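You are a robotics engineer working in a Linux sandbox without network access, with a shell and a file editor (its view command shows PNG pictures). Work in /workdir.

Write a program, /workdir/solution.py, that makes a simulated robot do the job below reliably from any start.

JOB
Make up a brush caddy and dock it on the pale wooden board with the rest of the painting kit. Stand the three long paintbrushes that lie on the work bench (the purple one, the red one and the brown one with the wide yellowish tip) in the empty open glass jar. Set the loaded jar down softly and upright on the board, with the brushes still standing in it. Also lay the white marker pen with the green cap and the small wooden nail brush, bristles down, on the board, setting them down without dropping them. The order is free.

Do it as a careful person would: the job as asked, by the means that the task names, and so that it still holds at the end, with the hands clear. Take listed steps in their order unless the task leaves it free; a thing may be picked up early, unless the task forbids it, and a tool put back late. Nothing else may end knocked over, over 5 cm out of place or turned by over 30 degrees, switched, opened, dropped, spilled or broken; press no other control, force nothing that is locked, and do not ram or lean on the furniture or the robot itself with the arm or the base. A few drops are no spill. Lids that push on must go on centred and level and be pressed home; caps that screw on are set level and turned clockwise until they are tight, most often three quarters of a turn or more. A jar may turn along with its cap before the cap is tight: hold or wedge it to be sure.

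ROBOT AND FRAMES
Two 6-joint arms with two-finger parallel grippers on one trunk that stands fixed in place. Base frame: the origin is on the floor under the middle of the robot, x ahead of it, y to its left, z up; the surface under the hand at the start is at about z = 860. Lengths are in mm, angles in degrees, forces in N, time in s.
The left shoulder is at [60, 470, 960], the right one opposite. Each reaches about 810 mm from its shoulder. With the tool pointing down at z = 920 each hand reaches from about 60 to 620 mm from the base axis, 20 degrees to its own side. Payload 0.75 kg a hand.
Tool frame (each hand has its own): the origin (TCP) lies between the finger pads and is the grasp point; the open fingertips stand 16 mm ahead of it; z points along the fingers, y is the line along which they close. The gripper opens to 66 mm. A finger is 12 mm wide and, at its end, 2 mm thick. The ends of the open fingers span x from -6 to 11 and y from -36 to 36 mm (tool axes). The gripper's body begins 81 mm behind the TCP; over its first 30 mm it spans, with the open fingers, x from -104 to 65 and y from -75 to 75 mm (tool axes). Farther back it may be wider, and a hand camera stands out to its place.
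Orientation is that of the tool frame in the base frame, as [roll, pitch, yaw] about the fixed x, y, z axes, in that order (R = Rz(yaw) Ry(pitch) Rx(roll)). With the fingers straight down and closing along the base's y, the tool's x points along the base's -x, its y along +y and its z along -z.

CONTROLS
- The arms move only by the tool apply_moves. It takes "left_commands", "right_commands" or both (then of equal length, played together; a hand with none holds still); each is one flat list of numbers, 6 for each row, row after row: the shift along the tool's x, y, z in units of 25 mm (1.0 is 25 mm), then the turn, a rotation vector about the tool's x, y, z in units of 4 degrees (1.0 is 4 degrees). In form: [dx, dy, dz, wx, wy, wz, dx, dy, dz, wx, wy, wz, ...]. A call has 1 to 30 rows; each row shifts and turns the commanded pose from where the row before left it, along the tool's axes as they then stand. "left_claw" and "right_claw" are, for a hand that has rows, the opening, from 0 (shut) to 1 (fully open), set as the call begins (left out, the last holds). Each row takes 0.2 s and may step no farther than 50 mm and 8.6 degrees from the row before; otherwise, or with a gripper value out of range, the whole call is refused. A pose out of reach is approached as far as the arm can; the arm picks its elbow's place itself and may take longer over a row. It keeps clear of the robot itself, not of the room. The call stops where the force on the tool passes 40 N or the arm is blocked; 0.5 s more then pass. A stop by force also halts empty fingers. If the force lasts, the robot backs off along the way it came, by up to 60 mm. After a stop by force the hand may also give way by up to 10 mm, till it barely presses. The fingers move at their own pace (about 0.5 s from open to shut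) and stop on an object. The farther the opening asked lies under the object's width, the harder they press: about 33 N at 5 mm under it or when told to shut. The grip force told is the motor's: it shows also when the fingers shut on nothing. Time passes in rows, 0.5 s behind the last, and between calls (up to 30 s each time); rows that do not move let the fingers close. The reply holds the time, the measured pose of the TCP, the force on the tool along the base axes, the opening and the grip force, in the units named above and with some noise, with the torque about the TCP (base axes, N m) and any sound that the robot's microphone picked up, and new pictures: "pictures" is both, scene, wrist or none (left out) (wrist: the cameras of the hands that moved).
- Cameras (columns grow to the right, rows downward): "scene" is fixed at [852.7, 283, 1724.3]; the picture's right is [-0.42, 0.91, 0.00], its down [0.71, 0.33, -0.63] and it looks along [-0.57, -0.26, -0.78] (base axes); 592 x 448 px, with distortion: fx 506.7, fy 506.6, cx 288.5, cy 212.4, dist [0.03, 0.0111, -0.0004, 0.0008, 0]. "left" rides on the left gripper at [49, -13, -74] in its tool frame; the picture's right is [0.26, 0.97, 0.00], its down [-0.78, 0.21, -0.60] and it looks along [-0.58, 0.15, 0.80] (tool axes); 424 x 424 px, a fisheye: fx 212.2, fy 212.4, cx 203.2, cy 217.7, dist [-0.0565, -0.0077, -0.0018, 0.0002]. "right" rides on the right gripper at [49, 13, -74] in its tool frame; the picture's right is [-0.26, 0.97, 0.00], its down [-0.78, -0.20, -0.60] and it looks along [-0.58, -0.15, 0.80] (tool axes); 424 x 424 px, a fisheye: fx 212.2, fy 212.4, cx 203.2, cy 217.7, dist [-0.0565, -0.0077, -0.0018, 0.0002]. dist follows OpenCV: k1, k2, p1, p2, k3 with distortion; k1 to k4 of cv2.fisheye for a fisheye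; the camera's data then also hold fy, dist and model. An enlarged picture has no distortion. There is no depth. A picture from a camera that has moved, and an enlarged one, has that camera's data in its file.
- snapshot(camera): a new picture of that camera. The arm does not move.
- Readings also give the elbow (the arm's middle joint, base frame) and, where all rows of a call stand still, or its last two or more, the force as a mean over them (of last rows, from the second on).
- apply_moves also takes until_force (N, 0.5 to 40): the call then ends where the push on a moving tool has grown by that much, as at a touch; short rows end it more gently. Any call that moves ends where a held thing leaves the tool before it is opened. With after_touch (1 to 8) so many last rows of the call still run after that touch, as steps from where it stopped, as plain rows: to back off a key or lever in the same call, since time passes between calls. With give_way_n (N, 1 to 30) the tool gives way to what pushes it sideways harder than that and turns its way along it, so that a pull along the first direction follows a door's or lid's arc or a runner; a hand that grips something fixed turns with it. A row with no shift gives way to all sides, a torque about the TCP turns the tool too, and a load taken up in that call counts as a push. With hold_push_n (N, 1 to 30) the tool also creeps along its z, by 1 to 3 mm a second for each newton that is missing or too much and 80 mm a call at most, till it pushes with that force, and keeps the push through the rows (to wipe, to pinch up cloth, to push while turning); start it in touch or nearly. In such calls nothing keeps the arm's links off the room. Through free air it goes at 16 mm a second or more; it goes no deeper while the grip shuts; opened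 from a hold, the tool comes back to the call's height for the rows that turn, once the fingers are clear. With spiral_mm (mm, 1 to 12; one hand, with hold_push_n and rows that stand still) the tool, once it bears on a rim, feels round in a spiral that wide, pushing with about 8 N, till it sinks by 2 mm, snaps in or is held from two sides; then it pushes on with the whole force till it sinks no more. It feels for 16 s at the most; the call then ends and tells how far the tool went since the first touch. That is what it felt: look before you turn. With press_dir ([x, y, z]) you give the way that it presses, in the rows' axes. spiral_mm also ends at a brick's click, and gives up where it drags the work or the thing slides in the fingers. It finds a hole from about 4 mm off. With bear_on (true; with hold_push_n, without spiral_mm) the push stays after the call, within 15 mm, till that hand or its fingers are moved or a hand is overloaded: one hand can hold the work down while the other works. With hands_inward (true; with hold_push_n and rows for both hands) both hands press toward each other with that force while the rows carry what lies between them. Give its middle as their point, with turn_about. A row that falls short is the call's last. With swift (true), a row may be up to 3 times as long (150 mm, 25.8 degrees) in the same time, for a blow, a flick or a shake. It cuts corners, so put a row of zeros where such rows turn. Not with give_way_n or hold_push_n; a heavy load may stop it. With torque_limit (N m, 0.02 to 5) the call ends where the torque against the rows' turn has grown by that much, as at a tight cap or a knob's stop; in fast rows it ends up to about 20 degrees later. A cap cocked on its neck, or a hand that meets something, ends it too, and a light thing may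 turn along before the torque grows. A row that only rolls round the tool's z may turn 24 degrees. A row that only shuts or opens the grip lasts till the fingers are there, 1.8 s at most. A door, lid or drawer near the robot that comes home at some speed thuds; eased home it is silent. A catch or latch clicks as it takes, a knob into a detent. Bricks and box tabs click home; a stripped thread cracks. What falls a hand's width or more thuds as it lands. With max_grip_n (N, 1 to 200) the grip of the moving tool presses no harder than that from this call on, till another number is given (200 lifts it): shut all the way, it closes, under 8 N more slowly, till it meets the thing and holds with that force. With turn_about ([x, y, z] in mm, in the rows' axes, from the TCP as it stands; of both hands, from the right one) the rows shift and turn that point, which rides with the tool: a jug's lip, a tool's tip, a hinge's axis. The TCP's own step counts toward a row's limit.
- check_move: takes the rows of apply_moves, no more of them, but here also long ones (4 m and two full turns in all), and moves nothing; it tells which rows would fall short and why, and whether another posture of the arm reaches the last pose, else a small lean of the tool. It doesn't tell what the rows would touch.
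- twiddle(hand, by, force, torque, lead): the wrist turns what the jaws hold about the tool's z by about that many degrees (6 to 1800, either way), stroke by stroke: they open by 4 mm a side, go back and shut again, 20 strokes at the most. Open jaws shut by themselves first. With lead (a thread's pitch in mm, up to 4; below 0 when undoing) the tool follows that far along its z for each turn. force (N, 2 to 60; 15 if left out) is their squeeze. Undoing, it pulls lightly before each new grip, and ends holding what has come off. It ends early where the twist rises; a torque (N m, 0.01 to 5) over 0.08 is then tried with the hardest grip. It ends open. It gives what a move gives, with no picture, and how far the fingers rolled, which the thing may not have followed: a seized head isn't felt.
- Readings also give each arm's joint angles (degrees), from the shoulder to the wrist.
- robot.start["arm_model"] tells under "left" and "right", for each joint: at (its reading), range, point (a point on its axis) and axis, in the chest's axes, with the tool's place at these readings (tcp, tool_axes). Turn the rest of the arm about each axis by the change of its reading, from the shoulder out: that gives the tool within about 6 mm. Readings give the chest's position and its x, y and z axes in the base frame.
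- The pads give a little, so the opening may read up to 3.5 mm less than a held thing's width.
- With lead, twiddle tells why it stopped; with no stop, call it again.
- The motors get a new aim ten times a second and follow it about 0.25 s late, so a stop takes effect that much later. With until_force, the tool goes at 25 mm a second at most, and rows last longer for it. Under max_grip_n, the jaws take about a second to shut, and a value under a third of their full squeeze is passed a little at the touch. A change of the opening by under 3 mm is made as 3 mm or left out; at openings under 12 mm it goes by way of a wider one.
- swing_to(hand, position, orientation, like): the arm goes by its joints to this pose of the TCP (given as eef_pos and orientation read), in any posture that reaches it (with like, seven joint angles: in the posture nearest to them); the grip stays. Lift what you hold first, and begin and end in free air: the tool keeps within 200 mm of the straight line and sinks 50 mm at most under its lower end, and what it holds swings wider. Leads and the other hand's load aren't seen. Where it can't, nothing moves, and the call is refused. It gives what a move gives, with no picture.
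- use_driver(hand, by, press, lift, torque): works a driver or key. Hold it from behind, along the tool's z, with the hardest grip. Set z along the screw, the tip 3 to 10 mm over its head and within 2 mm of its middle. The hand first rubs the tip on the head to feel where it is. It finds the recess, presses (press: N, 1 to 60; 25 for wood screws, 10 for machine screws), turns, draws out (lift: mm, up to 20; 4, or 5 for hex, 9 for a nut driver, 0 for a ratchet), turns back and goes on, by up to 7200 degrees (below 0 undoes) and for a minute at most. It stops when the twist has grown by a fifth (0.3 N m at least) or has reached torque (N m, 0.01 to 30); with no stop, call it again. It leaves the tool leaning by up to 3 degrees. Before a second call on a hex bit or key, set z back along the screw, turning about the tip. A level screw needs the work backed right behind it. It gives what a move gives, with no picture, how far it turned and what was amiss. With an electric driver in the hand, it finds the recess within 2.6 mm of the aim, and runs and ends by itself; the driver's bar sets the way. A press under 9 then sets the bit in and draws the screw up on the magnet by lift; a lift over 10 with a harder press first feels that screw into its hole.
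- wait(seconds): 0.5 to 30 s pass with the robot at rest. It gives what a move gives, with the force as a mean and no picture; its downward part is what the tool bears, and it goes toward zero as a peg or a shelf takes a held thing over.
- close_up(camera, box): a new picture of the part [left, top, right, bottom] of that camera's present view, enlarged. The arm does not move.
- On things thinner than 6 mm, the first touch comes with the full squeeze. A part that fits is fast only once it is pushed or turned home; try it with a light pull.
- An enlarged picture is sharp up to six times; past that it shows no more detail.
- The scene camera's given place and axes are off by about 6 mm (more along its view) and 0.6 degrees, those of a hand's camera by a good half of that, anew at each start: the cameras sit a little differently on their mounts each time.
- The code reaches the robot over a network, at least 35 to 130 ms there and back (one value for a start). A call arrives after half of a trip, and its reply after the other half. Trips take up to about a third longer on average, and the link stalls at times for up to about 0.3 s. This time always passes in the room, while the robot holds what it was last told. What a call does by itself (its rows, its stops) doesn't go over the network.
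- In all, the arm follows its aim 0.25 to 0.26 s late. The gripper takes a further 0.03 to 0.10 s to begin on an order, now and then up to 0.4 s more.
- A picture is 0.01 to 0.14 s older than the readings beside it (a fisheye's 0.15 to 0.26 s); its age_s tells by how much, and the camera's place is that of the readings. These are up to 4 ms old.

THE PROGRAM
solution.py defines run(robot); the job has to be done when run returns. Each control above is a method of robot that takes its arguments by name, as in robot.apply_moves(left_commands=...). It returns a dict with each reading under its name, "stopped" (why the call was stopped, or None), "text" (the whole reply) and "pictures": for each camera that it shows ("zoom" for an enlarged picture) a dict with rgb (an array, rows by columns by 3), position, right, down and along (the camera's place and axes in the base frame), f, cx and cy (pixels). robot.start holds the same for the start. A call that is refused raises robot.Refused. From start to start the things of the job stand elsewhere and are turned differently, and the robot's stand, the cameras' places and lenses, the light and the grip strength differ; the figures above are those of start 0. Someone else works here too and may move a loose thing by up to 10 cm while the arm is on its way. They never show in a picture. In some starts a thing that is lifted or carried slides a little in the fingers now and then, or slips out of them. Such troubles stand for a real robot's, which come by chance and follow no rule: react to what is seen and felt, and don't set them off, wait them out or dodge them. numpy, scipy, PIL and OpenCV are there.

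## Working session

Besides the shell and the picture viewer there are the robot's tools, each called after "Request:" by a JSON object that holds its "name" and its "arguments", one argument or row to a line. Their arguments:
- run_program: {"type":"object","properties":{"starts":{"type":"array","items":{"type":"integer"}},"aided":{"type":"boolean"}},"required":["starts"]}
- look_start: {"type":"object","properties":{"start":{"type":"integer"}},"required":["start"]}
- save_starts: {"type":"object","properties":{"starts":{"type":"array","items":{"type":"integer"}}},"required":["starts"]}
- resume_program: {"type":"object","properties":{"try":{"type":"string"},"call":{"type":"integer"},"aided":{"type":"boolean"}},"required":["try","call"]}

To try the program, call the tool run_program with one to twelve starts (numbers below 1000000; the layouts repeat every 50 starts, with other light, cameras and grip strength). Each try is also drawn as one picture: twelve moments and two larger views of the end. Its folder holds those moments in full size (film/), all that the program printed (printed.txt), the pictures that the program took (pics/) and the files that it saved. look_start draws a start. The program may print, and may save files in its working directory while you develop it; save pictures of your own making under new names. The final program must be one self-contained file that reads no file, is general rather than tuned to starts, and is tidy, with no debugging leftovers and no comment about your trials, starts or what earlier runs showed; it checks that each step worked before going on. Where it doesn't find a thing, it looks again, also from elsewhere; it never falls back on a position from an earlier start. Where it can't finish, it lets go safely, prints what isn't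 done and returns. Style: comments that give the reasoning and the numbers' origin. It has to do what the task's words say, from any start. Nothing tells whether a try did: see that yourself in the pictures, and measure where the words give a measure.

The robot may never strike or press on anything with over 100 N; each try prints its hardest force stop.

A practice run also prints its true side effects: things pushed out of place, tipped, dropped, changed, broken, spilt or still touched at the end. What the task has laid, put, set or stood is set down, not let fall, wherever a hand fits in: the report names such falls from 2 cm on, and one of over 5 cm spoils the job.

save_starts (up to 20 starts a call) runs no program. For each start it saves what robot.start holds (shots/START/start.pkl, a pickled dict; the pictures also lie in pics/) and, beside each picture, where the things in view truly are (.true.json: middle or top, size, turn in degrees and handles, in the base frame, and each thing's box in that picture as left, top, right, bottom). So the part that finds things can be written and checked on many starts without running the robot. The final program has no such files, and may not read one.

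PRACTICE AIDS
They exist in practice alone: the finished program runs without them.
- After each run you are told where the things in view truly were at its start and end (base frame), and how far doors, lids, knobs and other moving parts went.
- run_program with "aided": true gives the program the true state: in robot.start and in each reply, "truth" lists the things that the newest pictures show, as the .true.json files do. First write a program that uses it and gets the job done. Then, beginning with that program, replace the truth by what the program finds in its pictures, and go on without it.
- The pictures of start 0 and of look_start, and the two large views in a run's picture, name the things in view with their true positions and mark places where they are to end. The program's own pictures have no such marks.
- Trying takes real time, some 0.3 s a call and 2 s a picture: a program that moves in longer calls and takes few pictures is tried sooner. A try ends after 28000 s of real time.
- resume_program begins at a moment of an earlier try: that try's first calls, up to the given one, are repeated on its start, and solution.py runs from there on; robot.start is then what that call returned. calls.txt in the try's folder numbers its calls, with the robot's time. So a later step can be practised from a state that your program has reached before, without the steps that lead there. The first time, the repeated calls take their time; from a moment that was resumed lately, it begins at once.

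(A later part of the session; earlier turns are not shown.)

Request:
{"name": "run_program", "arguments": {
  "starts": [900,903,904,905,908,909,910,911,914,915,918,919],
  "aided": true
}}

```text
start 900: the program ran to its end; ended at 351 s after 212 calls; force stops 0; side effects: none; picture: runs/040_start900/film.png
truly, at the start (base frame, mm): purple flat brush middle [450.0, 325.0, 865.0], turned 97.0 degrees; open empty jar middle [501.0, 111.0, 903.0], turned -76.0 degrees; red flat brush middle [321.0, 403.0, 865.0], turned -155.0 degrees; wide bristle brush middle [465.0, -208.0, 865.0], turned 83.0 degrees; birch painting panel middle [322.0, 36.0, 869.0], turned -10.0 degrees; marker pen middle [365.0, 255.0, 869.0], turned -119.0 degrees; nail brush middle [349.0, -208.0, 877.0], turned 12.0 degrees; batch stamp middle [480.0, -670.0, 899.0], turned -90.0 degrees; recipe card middle [330.0, -730.0, 860.0], its own corners [[288.0, -669.0, 860.0], [297.0, -796.0, 860.0], [372.0, -791.0, 860.0], [363.0, -664.0, 860.0]], 100% lying open; pigment spoon middle [600.0, 275.0, 867.0], turned 5.0 degrees; navy jar lid middle [634.0, 131.0, 865.0], turned -90.0 degrees; red-stained jar lid middle [597.0, 13.0, 865.0], turned 90.0 degrees
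truly, at the end (base frame, mm): purple flat brush middle [385.0, 4.0, 973.0], turned -6.0 degrees; open empty jar middle [362.0, 7.0, 921.0], turned -77.0 degrees; red flat brush middle [382.0, 14.0, 968.0], turned -4.0 degrees; wide bristle brush middle [380.0, -5.0, 973.0], turned -1.0 degrees; birch painting panel middle [322.0, 36.0, 869.0], turned -10.0 degrees; marker pen middle [331.0, 81.0, 887.0], turned 169.0 degrees; nail brush middle [280.0, 26.0, 895.0], turned -145.0 degrees; weighing dish middle [400.0, 590.0, 875.0], turned -90.0 degrees; recipe card middle [330.0, -730.0, 860.0], its own corners [[288.0, -669.0, 860.0], [297.0, -796.0, 860.0], [372.0, -791.0, 860.0], [363.0, -664.0, 860.0]], 100% lying open; batch stamp middle [480.0, -670.0, 899.0], turned -90.0 degrees; porcelain muller middle [535.0, 610.0, 911.0], turned -90.0 degrees; ink pad middle [380.0, -900.0, 868.0], turned -90.0 degrees
truly, parts that move: right hot plate heat dial turns from 210 (shut) to 0 (open) degrees: 210 at the start, 210 to 210 on the way, 210 at the end
OK calls 213 cpu 51 inset [8, 6, 10] apart [13, 24, 14] | 52 regrip 35; 57 regrip 35

start 903: the program ran to its end; ended at 324 s after 193 calls; force stops 0; side effects: none; picture: runs/040_start903/film.png
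truly, at the start (base frame, mm): purple flat brush middle [428.0, 297.0, 865.0], turned -73.0 degrees; open empty jar middle [506.0, 41.0, 903.0], turned -176.0 degrees; red flat brush middle [344.0, 257.0, 865.0], turned 94.0 degrees; wide bristle brush middle [469.0, -331.0, 865.0], turned 96.0 degrees; birch painting panel middle [315.0, -20.0, 869.0], turned 103.0 degrees; marker pen middle [271.0, 175.0, 869.0], turned -71.0 degrees; nail brush middle [323.0, -244.0, 877.0], turned -139.0 degrees; red-stained jar lid middle [597.0, -37.0, 865.0], turned 90.0 degrees; red pigment jar middle [632.0, -133.0, 917.0], turned -90.0 degrees
truly, at the end (base frame, mm): purple flat brush middle [371.0, -71.0, 972.0], turned -16.0 degrees; open empty jar middle [348.0, -64.0, 921.0], turned 163.0 degrees; red flat brush middle [369.0, -60.0, 968.0], turned -9.0 degrees; wide bristle brush middle [365.0, -80.0, 971.0], turned -18.0 degrees; birch painting panel middle [315.0, -20.0, 869.0], turned 103.0 degrees; marker pen middle [271.0, -37.0, 887.0], turned -75.0 degrees; nail brush middle [328.0, 19.0, 895.0], turned -122.0 degrees; weighing dish middle [400.0, 540.0, 875.0], turned -90.0 degrees; recipe card middle [330.0, -780.0, 860.0], its own corners [[288.0, -719.0, 860.0], [297.0, -846.0, 860.0], [372.0, -841.0, 860.0], [363.0, -714.0, 860.0]], 100% lying open; batch stamp middle [480.0, -720.0, 899.0], turned -90.0 degrees; porcelain muller middle [535.0, 560.0, 911.0], turned -90.0 degrees
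OK calls 194 cpu 51 inset [7, 2, 6] apart [19, 26, 15] | 56 regrip 36; 63 regrip 35; ~136 wide brist [-48  35   0]; 136 the brown brush is not where it was; ~137 wide brist [-31  23   0]

start 904: the program ran to its end; ended at 336 s after 196 calls; force stops 0; side effects: none; picture: runs/040_start904/film.png
truly, at the start (base frame, mm): purple flat brush middle [426.0, 198.0, 865.0], turned -104.0 degrees; open empty jar middle [496.0, 39.0, 903.0], turned 179.0 degrees; red flat brush middle [350.0, 220.0, 865.0], turned -90.0 degrees; wide bristle brush middle [336.0, -213.0, 865.0], turned -172.0 degrees; birch painting panel middle [340.0, -10.0, 869.0], turned -90.0 degrees; marker pen middle [313.0, 236.0, 869.0], turned -93.0 degrees; nail brush middle [289.0, -352.0, 877.0], turned -58.0 degrees; red-stained jar lid middle [597.0, -37.0, 865.0], turned 90.0 degrees; red pigment jar middle [632.0, -133.0, 917.0], turned -90.0 degrees
truly, at the end (base frame, mm): purple flat brush middle [386.0, 30.0, 973.0], turned -19.0 degrees; open empty jar middle [363.0, 36.0, 921.0], turned 178.0 degrees; red flat brush middle [379.0, 41.0, 976.0], turned -23.0 degrees; wide bristle brush middle [380.0, 21.0, 975.0], turned 7.0 degrees; birch painting panel middle [340.0, -10.0, 869.0], turned -90.0 degrees; marker pen middle [296.0, -11.0, 888.0], turned 83.0 degrees; nail brush middle [364.0, -48.0, 895.0], turned 128.0 degrees; recipe card middle [330.0, -780.0, 860.0], its own corners [[288.0, -719.0, 860.0], [297.0, -846.0, 860.0], [372.0, -841.0, 860.0], [363.0, -714.0, 860.0]], 100% lying open; batch stamp middle [480.0, -720.0, 899.0], turned -90.0 degrees; porcelain muller middle [535.0, 560.0, 911.0], turned -90.0 degrees
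OK calls 197 cpu 49 inset [3, 2, 8] apart [20, 17, 9] | 29 regrip 35; 34 regrip 35; 95 tip at [11. -9. 27.]

start 905: the program ran to its end; ended at 341 s after 207 calls; force stops 0; side effects: none; picture: runs/040_start905/film.png
truly, at the start (base frame, mm): purple flat brush middle [434.0, 170.0, 865.0], turned -92.0 degrees; open empty jar middle [493.0, -35.0, 903.0], turned -17.0 degrees; red flat brush middle [393.0, 224.0, 865.0], turned 86.0 degrees; wide bristle brush middle [469.0, -391.0, 865.0], turned 109.0 degrees; birch painting panel middle [319.0, -84.0, 869.0], turned -66.0 degrees; marker pen middle [259.0, 166.0, 869.0], turned 82.0 degrees; nail brush middle [287.0, -304.0, 877.0], turned 51.0 degrees; red pigment jar middle [632.0, -183.0, 917.0], turned -90.0 degrees; red-stained jar lid middle [597.0, -87.0, 865.0], turned 90.0 degrees; lilac tissue middle [599.0, -303.0, 860.0], its own corners [[577.0, -226.0, 860.0], [526.0, -334.0, 860.0], [621.0, -379.0, 860.0], [672.0, -271.0, 860.0]], 100% lying open; white tissue middle [597.0, -324.0, 861.0], its own corners [[568.0, -250.0, 861.0], [527.0, -362.0, 860.0], [625.0, -398.0, 860.0], [666.0, -286.0, 862.0]], 100% lying open; pencil middle [621.0, -242.0, 863.0], turned 157.0 degrees; navy jar lid middle [634.0, 31.0, 865.0], turned -90.0 degrees; violet pigment jar middle [670.0, -108.0, 917.0], turned -90.0 degrees; pigment spoon middle [600.0, 175.0, 867.0], turned 5.0 degrees
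truly, at the end (base frame, mm): purple flat brush middle [376.0, -115.0, 976.0], turned -23.0 degrees; open empty jar middle [355.0, -118.0, 921.0], turned -17.0 degrees; red flat brush middle [366.0, -121.0, 972.0], turned -29.0 degrees; wide bristle brush middle [375.0, -125.0, 970.0], turned -12.0 degrees; birch painting panel middle [316.0, -81.0, 869.0], turned -67.0 degrees; marker pen middle [280.0, -100.0, 887.0], turned 113.0 degrees; nail brush middle [316.0, -38.0, 895.0], turned 73.0 degrees; mortar middle [386.0, 660.0, 905.0], turned -60.0 degrees; weighing dish middle [400.0, 490.0, 875.0], turned -90.0 degrees; recipe card middle [330.0, -830.0, 860.0], its own corners [[288.0, -769.0, 860.0], [297.0, -896.0, 860.0], [372.0, -891.0, 860.0], [363.0, -764.0, 860.0]], 100% lying open; batch stamp middle [480.0, -770.0, 899.0], turned -90.0 degrees
truly, parts that move: right hot plate heat dial turns from 210 (shut) to 0 (open) degrees: 210 at the start, 210 to 210 on the way, 210 at the end
OK calls 208 cpu 44 inset [15, 7, 7] apart [9, 19, 15] | 63 regrip 35; 69 regrip 35

start 908: the program ran to its end; ended at 334 s after 197 calls; force stops 0; side effects: none; picture: runs/040_start908/film.png
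truly, at the start (base frame, mm): purple flat brush middle [490.0, 270.0, 865.0], turned -90.0 degrees; open empty jar middle [526.0, 65.0, 903.0], turned -173.0 degrees; red flat brush middle [365.0, 351.0, 865.0], turned 170.0 degrees; wide bristle brush middle [501.0, -113.0, 865.0], turned 85.0 degrees; birch painting panel middle [367.0, 24.0, 869.0], turned -74.0 degrees; marker pen middle [353.0, 222.0, 869.0], turned -98.0 degrees; nail brush middle [461.0, -264.0, 877.0], turned 19.0 degrees
truly, at the end (base frame, mm): purple flat brush middle [417.0, -16.0, 973.0], turned -27.0 degrees; open empty jar middle [394.0, -12.0, 921.0], turned 166.0 degrees; red flat brush middle [411.0, -24.0, 967.0], turned -32.0 degrees; wide bristle brush middle [401.0, -12.0, 977.0], turned 18.0 degrees; birch painting panel middle [363.0, 23.0, 869.0], turned -74.0 degrees; marker pen middle [329.0, 14.0, 887.0], turned 104.0 degrees; nail brush middle [364.0, 72.0, 895.0], turned 69.0 degrees; recipe card middle [380.0, -730.0, 860.0], its own corners [[338.0, -669.0, 860.0], [347.0, -796.0, 860.0], [422.0, -791.0, 860.0], [413.0, -664.0, 860.0]], 100% lying open; weighing dish middle [450.0, 590.0, 875.0], turned -90.0 degrees; pestle middle [407.0, 779.0, 954.0], turned -34.0 degrees; mortar middle [436.0, 760.0, 905.0], turned -60.0 degrees; batch stamp middle [530.0, -670.0, 899.0], turned -90.0 degrees; porcelain muller middle [585.0, 610.0, 911.0], turned -90.0 degrees
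OK calls 198 cpu 47 inset [18, 0, 11] apart [1, 14, 17] | 63 regrip 35

start 909: the program ran to its end; ended at 315 s after 191 calls; force stops 0; side effects: none; picture: runs/040_start909/film.png
truly, at the start (base frame, mm): purple flat brush middle [440.0, 270.0, 865.0], turned -90.0 degrees; open empty jar middle [504.0, 48.0, 903.0], turned 158.0 degrees; red flat brush middle [370.0, 285.0, 865.0], turned 69.0 degrees; wide bristle brush middle [344.0, -113.0, 865.0], turned -10.0 degrees; birch painting panel middle [296.0, 36.0, 869.0], turned 82.0 degrees; marker pen middle [261.0, 283.0, 869.0], turned -98.0 degrees; nail brush middle [299.0, -241.0, 877.0], turned 78.0 degrees; red pigment jar middle [632.0, -83.0, 917.0], turned -90.0 degrees; red-stained jar lid middle [597.0, 13.0, 865.0], turned 90.0 degrees; lilac tissue middle [599.0, -203.0, 860.0], its own corners [[577.0, -126.0, 860.0], [526.0, -234.0, 860.0], [621.0, -279.0, 860.0], [672.0, -171.0, 860.0]], 100% lying open; white tissue middle [597.0, -224.0, 861.0], its own corners [[568.0, -150.0, 861.0], [527.0, -262.0, 860.0], [625.0, -298.0, 860.0], [666.0, -186.0, 862.0]], 100% lying open; pigment spoon middle [600.0, 275.0, 867.0], turned 5.0 degrees; pencil middle [621.0, -142.0, 863.0], turned 157.0 degrees
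truly, at the end (base frame, mm): purple flat brush middle [348.0, 82.0, 973.0], turned -3.0 degrees; open empty jar middle [324.0, 81.0, 921.0], turned 160.0 degrees; red flat brush middle [343.0, 92.0, 968.0], turned 0.0 degrees; wide bristle brush middle [344.0, 72.0, 971.0], turned -3.0 degrees; birch painting panel middle [296.0, 36.0, 869.0], turned 82.0 degrees; marker pen middle [253.0, 44.0, 887.0], turned 78.0 degrees; nail brush middle [308.0, -3.0, 895.0], turned -58.0 degrees; recipe card middle [330.0, -730.0, 860.0], its own corners [[288.0, -669.0, 860.0], [297.0, -796.0, 860.0], [372.0, -791.0, 860.0], [363.0, -664.0, 860.0]], 100% lying open; batch stamp middle [480.0, -670.0, 899.0], turned -90.0 degrees; porcelain muller middle [535.0, 610.0, 911.0], turned -90.0 degrees; ink pad middle [380.0, -900.0, 868.0], turned -90.0 degrees
OK calls 192 cpu 50 inset [7, 8, 8] apart [14, 19, 13] | 38 touch marker foot 877; ~45 nail brush [37 27  0]; ~46 nail brush [32 24  0]; 46 the nail brush is not where it was; 68 regrip 35; 158 tip at [  2. -12.   4.]

start 910: the program ran to its end; ended at 329 s after 196 calls; force stops 0; side effects: none; picture: runs/040_start910/film.png
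truly, at the start (base frame, mm): purple flat brush middle [467.0, 246.0, 865.0], turned -91.0 degrees; open empty jar middle [498.0, -40.0, 903.0], turned -166.0 degrees; red flat brush middle [269.0, 285.0, 865.0], turned 104.0 degrees; wide bristle brush middle [477.0, -313.0, 865.0], turned 97.0 degrees; birch painting panel middle [341.0, -89.0, 869.0], turned 88.0 degrees; marker pen middle [394.0, 226.0, 869.0], turned -102.0 degrees; nail brush middle [277.0, -244.0, 877.0], turned 10.0 degrees
truly, at the end (base frame, mm): purple flat brush middle [363.0, -63.0, 975.0], turned -63.0 degrees; open empty jar middle [363.0, -40.0, 921.0], turned -165.0 degrees; red flat brush middle [370.0, -46.0, 972.0], turned -43.0 degrees; wide bristle brush middle [385.0, -40.0, 970.0], turned 7.0 degrees; birch painting panel middle [339.0, -88.0, 869.0], turned 88.0 degrees; marker pen middle [303.0, -89.0, 887.0], turned 89.0 degrees; nail brush middle [357.0, -126.0, 895.0], turned -50.0 degrees; recipe card middle [330.0, -780.0, 860.0], its own corners [[288.0, -719.0, 860.0], [296.0, -846.0, 860.0], [372.0, -841.0, 860.0], [363.0, -714.0, 860.0]], 100% lying open; batch stamp middle [480.0, -720.0, 899.0], turned -90.0 degrees
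truly, parts that move: right hot plate heat dial turns from 210 (shut) to 0 (open) degrees: 210 at the start, 210 to 210 on the way, 210 at the end; left hot plate heat dial turns from 210 (shut) to 0 (open) degrees: 210 at the start, 210 to 210 on the way, 210 at the end
OK calls 197 cpu 46 inset [18, 5, 7] apart [6, 17, 15] | 65 regrip 35; 70 regrip 35; 163 tip at [-1.  8.  7.]

start 911: the program ran to its end; ended at 334 s after 194 calls; force stops 0; side effects: none; picture: runs/040_start911/film.png
truly, at the start (base frame, mm): purple flat brush middle [488.0, 199.0, 865.0], turned 77.0 degrees; open empty jar middle [538.0, -27.0, 903.0], turned 67.0 degrees; red flat brush middle [394.0, 253.0, 865.0], turned 96.0 degrees; wide bristle brush middle [536.0, -219.0, 865.0], turned 92.0 degrees; birch painting panel middle [364.0, -118.0, 869.0], turned -99.0 degrees; marker pen middle [321.0, 215.0, 869.0], turned -67.0 degrees; nail brush middle [343.0, -347.0, 877.0], turned 142.0 degrees; red pigment jar middle [682.0, -183.0, 917.0], turned -90.0 degrees; red-stained jar lid middle [647.0, -87.0, 865.0], turned 90.0 degrees
truly, at the end (base frame, mm): purple flat brush middle [416.0, -79.0, 973.0], turned -18.0 degrees; open empty jar middle [393.0, -73.0, 921.0], turned 65.0 degrees; red flat brush middle [413.0, -67.0, 969.0], turned -13.0 degrees; wide bristle brush middle [408.0, -88.0, 972.0], turned -13.0 degrees; birch painting panel middle [364.0, -119.0, 869.0], turned -99.0 degrees; marker pen middle [319.0, -115.0, 887.0], turned 82.0 degrees; nail brush middle [379.0, -161.0, 895.0], turned 117.0 degrees; weighing dish middle [450.0, 490.0, 875.0], turned -90.0 degrees
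truly, parts that move: right hot plate heat dial turns from 210 (shut) to 0 (open) degrees: 210 at the start, 210 to 210 on the way, 210 at the end
OK calls 195 cpu 43 inset [9, 6, 6] apart [19, 25, 14] | 57 regrip 35; 62 regrip 35

start 914: the program ran to its end; ended at 392 s after 230 calls; force stops 0; side effects: none; picture: runs/040_start914/film.png
truly, at the start (base frame, mm): purple flat brush middle [431.0, 308.0, 865.0], turned 120.0 degrees; open empty jar middle [531.0, 97.0, 903.0], turned -40.0 degrees; red flat brush middle [350.0, 220.0, 865.0], turned -90.0 degrees; wide bristle brush middle [496.0, -259.0, 865.0], turned -100.0 degrees; birch painting panel middle [324.0, -35.0, 869.0], turned -103.0 degrees; marker pen middle [290.0, 229.0, 869.0], turned -72.0 degrees; nail brush middle [343.0, -224.0, 877.0], turned 94.0 degrees; red-stained jar lid middle [597.0, -38.0, 865.0], turned 90.0 degrees; red pigment jar middle [632.0, -133.0, 917.0], turned -90.0 degrees
truly, at the end (base frame, mm): purple flat brush middle [378.0, 1.0, 973.0], turned -10.0 degrees; open empty jar middle [354.0, 5.0, 921.0], turned -52.0 degrees; red flat brush middle [374.0, 12.0, 968.0], turned -3.0 degrees; wide bristle brush middle [371.0, -9.0, 971.0], turned -17.0 degrees; birch painting panel middle [326.0, -36.0, 869.0], turned -103.0 degrees; marker pen middle [284.0, -30.0, 887.0], turned -102.0 degrees; nail brush middle [336.0, -84.0, 895.0], turned -62.0 degrees; weighing dish middle [400.0, 540.0, 875.0], turned -90.0 degrees; mortar middle [386.0, 710.0, 905.0], turned -60.0 degrees; recipe card middle [330.0, -780.0, 860.0], its own corners [[288.0, -719.0, 860.0], [296.0, -846.0, 860.0], [372.0, -841.0, 860.0], [363.0, -714.0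, 860.0]], 100% lying open; batch stamp middle [480.0, -720.0, 899.0], turned -90.0 degrees; porcelain muller middle [535.0, 560.0, 911.0], turned -90.0 degrees
truly, parts that move: right hot plate heat dial turns from 210 (shut) to 0 (open) degrees: 210 at the start, 210 to 210 on the way, 210 at the end
OK calls 231 cpu 56 inset [12, 2, 10] apart [14, 19, 15] | ~46 nail brush [-12 -69   0]; 46 the nail brush is not where it was; 62 regrip 35; 68 regrip 35; 150 regrip 55; 213 regrip 54

start 915: the program ran to its end; ended at 341 s after 191 calls; force stops 0; side effects: none; picture: runs/040_start915/film.png
truly, at the start (base frame, mm): purple flat brush middle [539.0, 157.0, 865.0], turned 80.0 degrees; open empty jar middle [542.0, -42.0, 903.0], turned -130.0 degrees; red flat brush middle [476.0, 249.0, 865.0], turned -98.0 degrees; wide bristle brush middle [555.0, -323.0, 865.0], turned -86.0 degrees; birch painting panel middle [396.0, -22.0, 869.0], turned 92.0 degrees; marker pen middle [331.0, 194.0, 869.0], turned -103.0 degrees; nail brush middle [398.0, -221.0, 877.0], turned 13.0 degrees
truly, at the end (base frame, mm): purple flat brush middle [433.0, 33.0, 977.0], turned 1.0 degrees; open empty jar middle [417.0, 29.0, 921.0], turned -110.0 degrees; red flat brush middle [435.0, 41.0, 969.0], turned 6.0 degrees; wide bristle brush middle [439.0, 28.0, 970.0], turned 9.0 degrees; birch painting panel middle [395.0, -19.0, 869.0], turned 92.0 degrees; marker pen middle [354.0, -25.0, 888.0], turned -91.0 degrees; nail brush middle [416.0, -59.0, 895.0], turned 129.0 degrees; weighing dish middle [450.0, 540.0, 875.0], turned -90.0 degrees; mortar middle [436.0, 710.0, 905.0], turned -60.0 degrees; recipe card middle [380.0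, -780.0, 860.0], its own corners [[338.0, -719.0, 860.0], [347.0, -846.0, 860.0], [422.0, -841.0, 860.0], [413.0, -714.0, 860.0]], 100% lying open; batch stamp middle [530.0, -720.0, 899.0], turned -90.0 degrees; porcelain muller middle [585.0, 560.0, 911.0], turned -90.0 degrees
truly, parts that move: right hot plate heat dial turns from 210 (shut) to 0 (open) degrees: 210 at the start, 210 to 210 on the way, 210 at the end
OK calls 192 cpu 49 inset [11, 5, 7] apart [14, 19, 15] | ~20 marker pen [ 67 -12   1]; 20 the marker is not where it was; 57 regrip 35; 63 regrip 35

start 918: the program ran to its end; ended at 340 s after 195 calls; force stops 0; side effects: none; picture: runs/040_start918/film.png
truly, at the start (base frame, mm): purple flat brush middle [432.0, 239.0, 865.0], turned -90.0 degrees; open empty jar middle [526.0, 18.0, 903.0], turned -40.0 degrees; red flat brush middle [352.0, 273.0, 865.0], turned 77.0 degrees; wide bristle brush middle [439.0, -319.0, 865.0], turned -93.0 degrees; birch painting panel middle [341.0, -95.0, 869.0], turned -141.0 degrees; marker pen middle [325.0, 110.0, 869.0], turned -28.0 degrees; nail brush middle [299.0, -278.0, 877.0], turned -77.0 degrees; red-stained jar lid middle [597.0, -88.0, 865.0], turned 90.0 degrees; red pigment jar middle [632.0, -183.0, 917.0], turned -90.0 degrees
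truly, at the end (base frame, mm): purple flat brush middle [414.0, -82.0, 972.0], turned 4.0 degrees; open empty jar middle [391.0, -83.0, 921.0], turned -40.0 degrees; red flat brush middle [409.0, -72.0, 968.0], turned 9.0 degrees; wide bristle brush middle [411.0, -92.0, 972.0], turned 6.0 degrees; birch painting panel middle [341.0, -94.0, 869.0], turned -141.0 degrees; marker pen middle [316.0, -68.0, 887.0], turned -138.0 degrees; nail brush middle [319.0, -134.0, 895.0], turned 78.0 degrees; weighing dish middle [400.0, 490.0, 875.0], turned -90.0 degrees; recipe card middle [330.0, -830.0, 860.0], its own corners [[288.0, -769.0, 860.0], [296.0, -896.0, 860.0], [372.0, -891.0, 860.0], [363.0, -764.0, 860.0]], 100% lying open; batch stamp middle [480.0, -770.0, 899.0], turned -90.0 degrees
truly, parts that move: right hot plate heat dial turns from 210 (shut) to 0 (open) degrees: 210 at the start, 210 to 210 on the way, 210 at the end
OK calls 196 cpu 58 inset [16, 4, 9] apart [4, 19, 16] | ~22 marker pen [57 -3  0]; 23 the marker is not where it was; 38 regrip 35; 44 regrip 35; 158 touch marker foot 873

start 919: the program ran to its end; ended at 314 s after 195 calls; force stops 0; side effects: none; picture: runs/040_start919/film.png
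truly, at the start (base frame, mm): purple flat brush middle [385.0, 185.0, 865.0], turned 121.0 degrees; open empty jar middle [452.0, -59.0, 903.0], turned -167.0 degrees; red flat brush middle [298.0, 207.0, 865.0], turned 93.0 degrees; wide bristle brush middle [416.0, -301.0, 865.0], turned 77.0 degrees; birch painting panel middle [256.0, -48.0, 869.0], turned -73.0 degrees; marker pen middle [229.0, 199.0, 869.0], turned 109.0 degrees; nail brush middle [307.0, -359.0, 877.0], turned -167.0 degrees; red pigment jar middle [582.0, -183.0, 917.0], turned -90.0 degrees; red-stained jar lid middle [547.0, -87.0, 865.0], turned 90.0 degrees; lilac tissue middle [549.0, -303.0, 860.0], its own corners [[527.0, -226.0, 860.0], [476.0, -334.0, 860.0], [571.0, -379.0, 860.0], [622.0, -271.0, 860.0]], 100% lying open; white tissue middle [547.0, -324.0, 861.0], its own corners [[518.0, -250.0, 861.0], [477.0, -362.0, 860.0], [575.0, -398.0, 860.0], [616.0, -286.0, 862.0]], 100% lying open; pencil middle [571.0, -242.0, 863.0], turned 157.0 degrees; violet pigment jar middle [620.0, -108.0, 917.0], turned -90.0 degrees; navy jar lid middle [584.0, 31.0, 865.0], turned -90.0 degrees; pigment spoon middle [550.0, 175.0, 867.0], turned 5.0 degrees; ochre pigment jar middle [644.0, -228.0, 918.0], turned -90.0 degrees
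truly, at the end (base frame, mm): purple flat brush middle [310.0, -88.0, 973.0], turned -13.0 degrees; open empty jar middle [287.0, -87.0, 921.0], turned -167.0 degrees; red flat brush middle [307.0, -78.0, 969.0], turned -8.0 degrees; wide bristle brush middle [305.0, -99.0, 970.0], turned -21.0 degrees; birch painting panel middle [256.0, -46.0, 869.0], turned -74.0 degrees; marker pen middle [208.0, -62.0, 887.0], turned 113.0 degrees; nail brush middle [258.0, -10.0, 895.0], turned -116.0 degrees; weighing dish middle [350.0, 490.0, 875.0], turned -90.0 degrees; recipe card middle [280.0, -830.0, 860.0], its own corners [[238.0, -769.0, 860.0], [247.0, -896.0, 860.0], [322.0, -891.0, 860.0], [313.0, -764.0, 860.0]], 100% lying open; batch stamp middle [430.0, -770.0, 899.0], turned -90.0 degrees
truly, parts that move: right hot plate heat dial turns from 210 (shut) to 0 (open) degrees: 210 at the start, 210 to 210 on the way, 210 at the end
OK calls 196 cpu 44 inset [-2, 13, 8] apart [14, 20, 13] | 68 regrip 35; 179 regrip 54
```

```bash
cd /workdir && grep -E "^ *(7[0-9]|8[0-9]|9[0-9]|10[0-9]) " runs/040_start904/trace.txt | grep -vE "inspect|fit_rim|hidden" | cut -c1-220; tail -8 runs/040_start904/trace.txt | head -4; echo; grep -E "^ *(14[0-9]|15[0-9]|16[0-3]) " runs/040_start909/trace.txt | grep -vE "inspect|fit_rim|hidden"| cut -c1-220; echo; grep -E "^ *~?(1[45][0-9]|16[0-9]) " runs/040_start918/trace.txt | cut -c1-200
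```

```text
70 stand_in_jar   <right brown brush az180 t15 r0>
  70 standing -> 1.44 30 
71 pick   <right brown brush az180 t15 r0>
  72 home_in -> <brown brush [ 339. -224.  860.] y188 s0.64 err [  3. -11.] 0> 
  72 refine -> <brown brush [ 336. -224.  860.] y187 s0.70 err [  0. -11.] -1 lead 0.24> 
  73 home_in -> <brown brush [ 338.  -224.2  860. ] y189 s0.79 err [  2.  -11.2] 1> 
  76 touch_down -> True z 875.1 gap 34.0 F [1.4, 1.4, 8.8]
  77 grip -> 9.0 z 874.9
  78 lift -> None gap 9.0
  79 gauging_spot -> [447.9 -77.8 860. ] 
  84 touch_down -> True z 989.9 gap 9.0 F [0.0, -1.4, 8.5] ([441.0, -68.0, 959.0], 13.0, 84, [859.0, 1059.0])
  85 fit_tip -> [-4.4  9.9  0. ] 0.87 
  86 gauge -> [-4.4  9.9 -9.1] True 
  93 fit_tip -> [-4.8  7.6  0. ] 0.99 
  95 fit_tip -> [-0.1 -1.4  0. ] 1.00 
  95 aim_at_jar ->  true tip rel rim [11.  -9.4 26.8]
96 lower_into_jar   
  99 lower_into_jar -> None [([519.0, 35.0, 955.0], -19.0, 63, [862.0, 1048.0]), ([513.0, 26.0, 958.0], 11.0, 69, [862.0, 1053.0]), ([496.0, 39.0, 903.0], 179.0, 0, [860.0, 946.0])]
101 survey 
  102 has_fallen -> False <purple brush [280.5   2.  860. ] y272 s-0.71 err [-238.5  -33. ] -69 lead 0.08>
  102 has_fallen -> False <purple brush [280.5 -12.5 860. ] y87 s-0.73 err [-238.5  -47.5] 106 lead 0.02>
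  102 has_fallen -> False <purple brush [361.5 219.  860. ] y88 s-0.76 err [-157.5  184. ] 107 lead 0.02>
  102 has_fallen -> False <purple brush [ 367.5 -472.5  860. ] y383 s-0.80 err [-151.5 -507.5] 42 lead 0.01>
  102 has_fallen -> False <brown brush [577.5  35.  860. ] y89 s-0.05 err [64.5  9. ] 78 lead 0.73>
  102 has_fallen -> False <brown brush [280.5  -1.5 860. ] y272 s-0.72 err [-232.5  -27.5] -99 lead 0.05>
  102 has_fallen -> False <brown brush [280.  -1. 860.] y272 s-0.72 err [-233.  -27.] -99 lead 0.04>
  102 has_fallen -> False <brown brush [360.  222.5 860. ] y86 s-0.76 err [-153.   196.5] 75 lead 0.08>
  102 in_the_way -> None 
  102 cost_after_docking -> 25.33 
103 pick   <left marker az0 t-10 r15>
  103 home_in -> <marker [310.3 235.4 860. ] y275 s0.67 err [-2.7 -0.6] 8> 
  104 home_in -> <marker [310.  238.4 860. ] y274 s0.62 err [-3.   2.4] 7> 
  107 touch_down -> True z 882.1 gap 41.9 F [-1.5, 0.1, 9.3]
  109 touch_down -> True z 879.6 gap 26.9 F [-1.8, 0.4, 7.3]
  109 near_edge -> True 
END calls 197 cpu 49
    purple brush ([386.0, 30.0, 973.0], -19.0, 62, [880.0, 1066.0])
    red brush ([379.0, 41.0, 976.0], -23.0, 73, [882.0, 1070.0])
    brown brush ([380.0, 21.0, 975.0], 7.0, 70, [880.0, 1071.0])

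  141 lift -> None gap 9.1
  142 gauging_spot -> [414.  -69.4 860. ] 
  149 touch_down -> True z 977.7 gap 9.1 F [-0.1, -3.8, 7.4] ([437.0, -72.0, 960.0], 22.0, 88, [860.0, 1059.0])
  150 fit_tip -> [13.5  1.7  0. ] 0.99 
  151 gauge -> [13.5  1.7  3.1] True 
  155 fit_tip -> [-3.5 -0.8  0. ] 1.00 
  158 fit_tip -> [-0.7 -0.   0. ] 1.00 
  158 aim_at_jar ->  true tip rel rim [  1.8 -12.1   3.9]
159 lower_into_jar   
  162 lower_into_jar -> None [([527.0, 43.0, 955.0], -12.0, 60, [863.0, 1046.0]), ([524.0, 54.0, 950.0], -6.0, 62, [862.0, 1037.0]), ([517.0, 41.0, 959.0], 23.0, 70, [863.0, 1055.0]), ([504.0, 48.0, 903.0], 158.0, 0, [86

140 survey 
  141 inspect -> <jar [524.   18.2 860. ] y0 s0.64 err [-2.   0.2] 0> 
  141 has_fallen -> False <purple brush [601. 235. 860.] y182 s0.34 err [ 51. 217.] -180 lead 0.00>
  141 has_fallen -> False <purple brush [632.5 178.5 860. ] y5 s0.30 err [ 82.5 160.5] 3 lead 0.21>
  141 has_fallen -> False <purple brush [456.  470.5 860. ] y186 s0.20 err [-94.  452.5] -176 lead 0.19>
  141 has_fallen -> False <purple brush [555.5 -25.  860. ] y100 s0.14 err [  5.5 -43. ] 98 lead 0.83>
  141 has_fallen -> False <red brush [570.5 172.5 860. ] y6 s0.48 err [ 25.5 144.5] -1 lead 0.61>
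  141 has_fallen -> False <red brush [338.5 464.  860. ] y2 s0.28 err [-206.5  436. ] -5 lead 0.55>
  141 has_fallen -> False <red brush [615.5 235.  860. ] y182 s0.26 err [ 70.5 207. ] 175 lead 0.04>
  141 has_fallen -> False <red brush [513.5 161.  860. ] y373 s0.12 err [-31.5 133. ] 6 lead 0.08>
  141 has_fallen -> False <brown brush [567.5 172.5 860. ] y5 s0.62 err [ 21.5 164.5] -1 lead 0.71>
  141 has_fallen -> False <brown brush [601.5 235.  860. ] y182 s0.29 err [ 55.5 227. ] 176 lead 0.02>
  141 has_fallen -> False <brown brush [458. 471. 860.] y186 s0.17 err [-88. 463.] -180 lead 0.28>
  141 has_fallen -> False <brown brush [555. -24. 860.] y100 s-0.01 err [  9. -32.] 94 lead 0.69>
  141 in_the_way -> None 
  141 cost_after_docking -> 16.35 
142 pick   <left marker az180 t-10 r0>
  142 home_in -> <marker [385.4 108.3 860. ] y335 s0.68 err [2.4 1.3] -4> 
  143 home_in -> <marker [382.6 109.6 860. ] y334 s0.63 err [-0.4  2.6] -5> 
  146 touch_down -> True z 876.5 gap 42.4 F [0.1, 0.3, 9.6]
  146 near_edge -> False 
  147 grip -> 15.6 z 876.0
  148 lift -> None gap 15.6
149 bring_to_board   <left marker az180 t-10 r0> 
  148 roomiest -> 14.00 <marker [308.3 -60.8 878. ] y39 s0.00 err [ -74.7 -169.8] 60> 
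  152 board_moved -> False 
153 set_down   <marker [308.3 -60.8 878. ] y219 s0.00 err [2.3 1.2] -4> [305.5 -58.6 893.1] 
  153 scan -> <marker [303.3 -60.8 902.9] y219 s0.74 err [-2.7  1.2] -4> 
  153 load_error -> [-5.  0.  0.] 
  158 touch_down -> True z 894.5 gap 15.6 F [0.9, -4.0, 9.3] ([311.0, -62.0, 890.0], -137.0, 38, [873.0, 908.0])
  159 scan -> <marker [307.3 -60.8 878. ] y219 s0.73 err [-3.7  1.2] -4> 
  159 load_error -> [-1.  0.  0.] 
163 survey 
  164 inspect -> <marker [313.3 -66.8 878. ] y221 s0.61 err [-1.7  1.2] -1> 
  164 has_fallen -> False <purple brush [601. 235. 860.] y182 s0.34 err [ 51. 217.] -180 lead 0.00>
  164 has_fallen -> False <purple brush [632.5 178.5 860. ] y5 s0.30 err [ 82.5 160.5] 3 lead 0.20>
  164 has_fallen -> False <purple brush [453.  470.5 860. ] y185 s0.19 err [-97.  452.5] -177 lead 0.18>
  164 has_fallen -> False <purple brush [555.5 -25.  860. ] y100 s0.14 err [  5.5 -43. ] 98 lead 0.83>
  164 has_fallen -> False <red brush [570.5 172.5 860. ] y6 s0.48 err [ 25.5 144.5] -1 lead 0.61>
  164 has_fallen -> False <red brush [338.5 464.  860. ] y2 s0.27 err [-206.5  436. ] -5 lead 0.55>
  164 has_fallen -> False <red brush [615. 235. 860.] y182 s0.25 err [ 70. 207.] 175 lead 0.04>
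  164 has_fallen -> False <red brush [537.5 165.5 860. ] y373 s0.11 err [ -7.5 137.5] 6 lead 0.07>
  164 has_fallen -> False <brown brush [567.5 172.5 860. ] y5 s0.62 err [ 21.5 164.5] -1 lead 0.71>
  164 has_fallen -> False <brown brush [605. 235. 860.] y182 s0.30 err [ 59. 227.] 176 lead 0.03>
  164 has_fallen -> False <brown brush [537.  165.5 860. ] y373 s0.21 err [ -9.  157.5] 7 lead 0.09>
  164 has_fallen -> False <brown brush [458. 471. 860.] y186 s0.18 err [-88. 463.] -180 lead 0.28>
  164 in_the_way -> None 
165 pick_jar   <right jar az190 t-55 r0>
  168 hidden -> False jar
  168 fit_rim -> <jar [524.   18.2 860. ] y0 s0.62 err [-2.   0.2] 0> 
  168 fit_jar -> <jar [519.2  25.7 857.6] y0 s0.48 err [-6.8  7.7] 0> 
```

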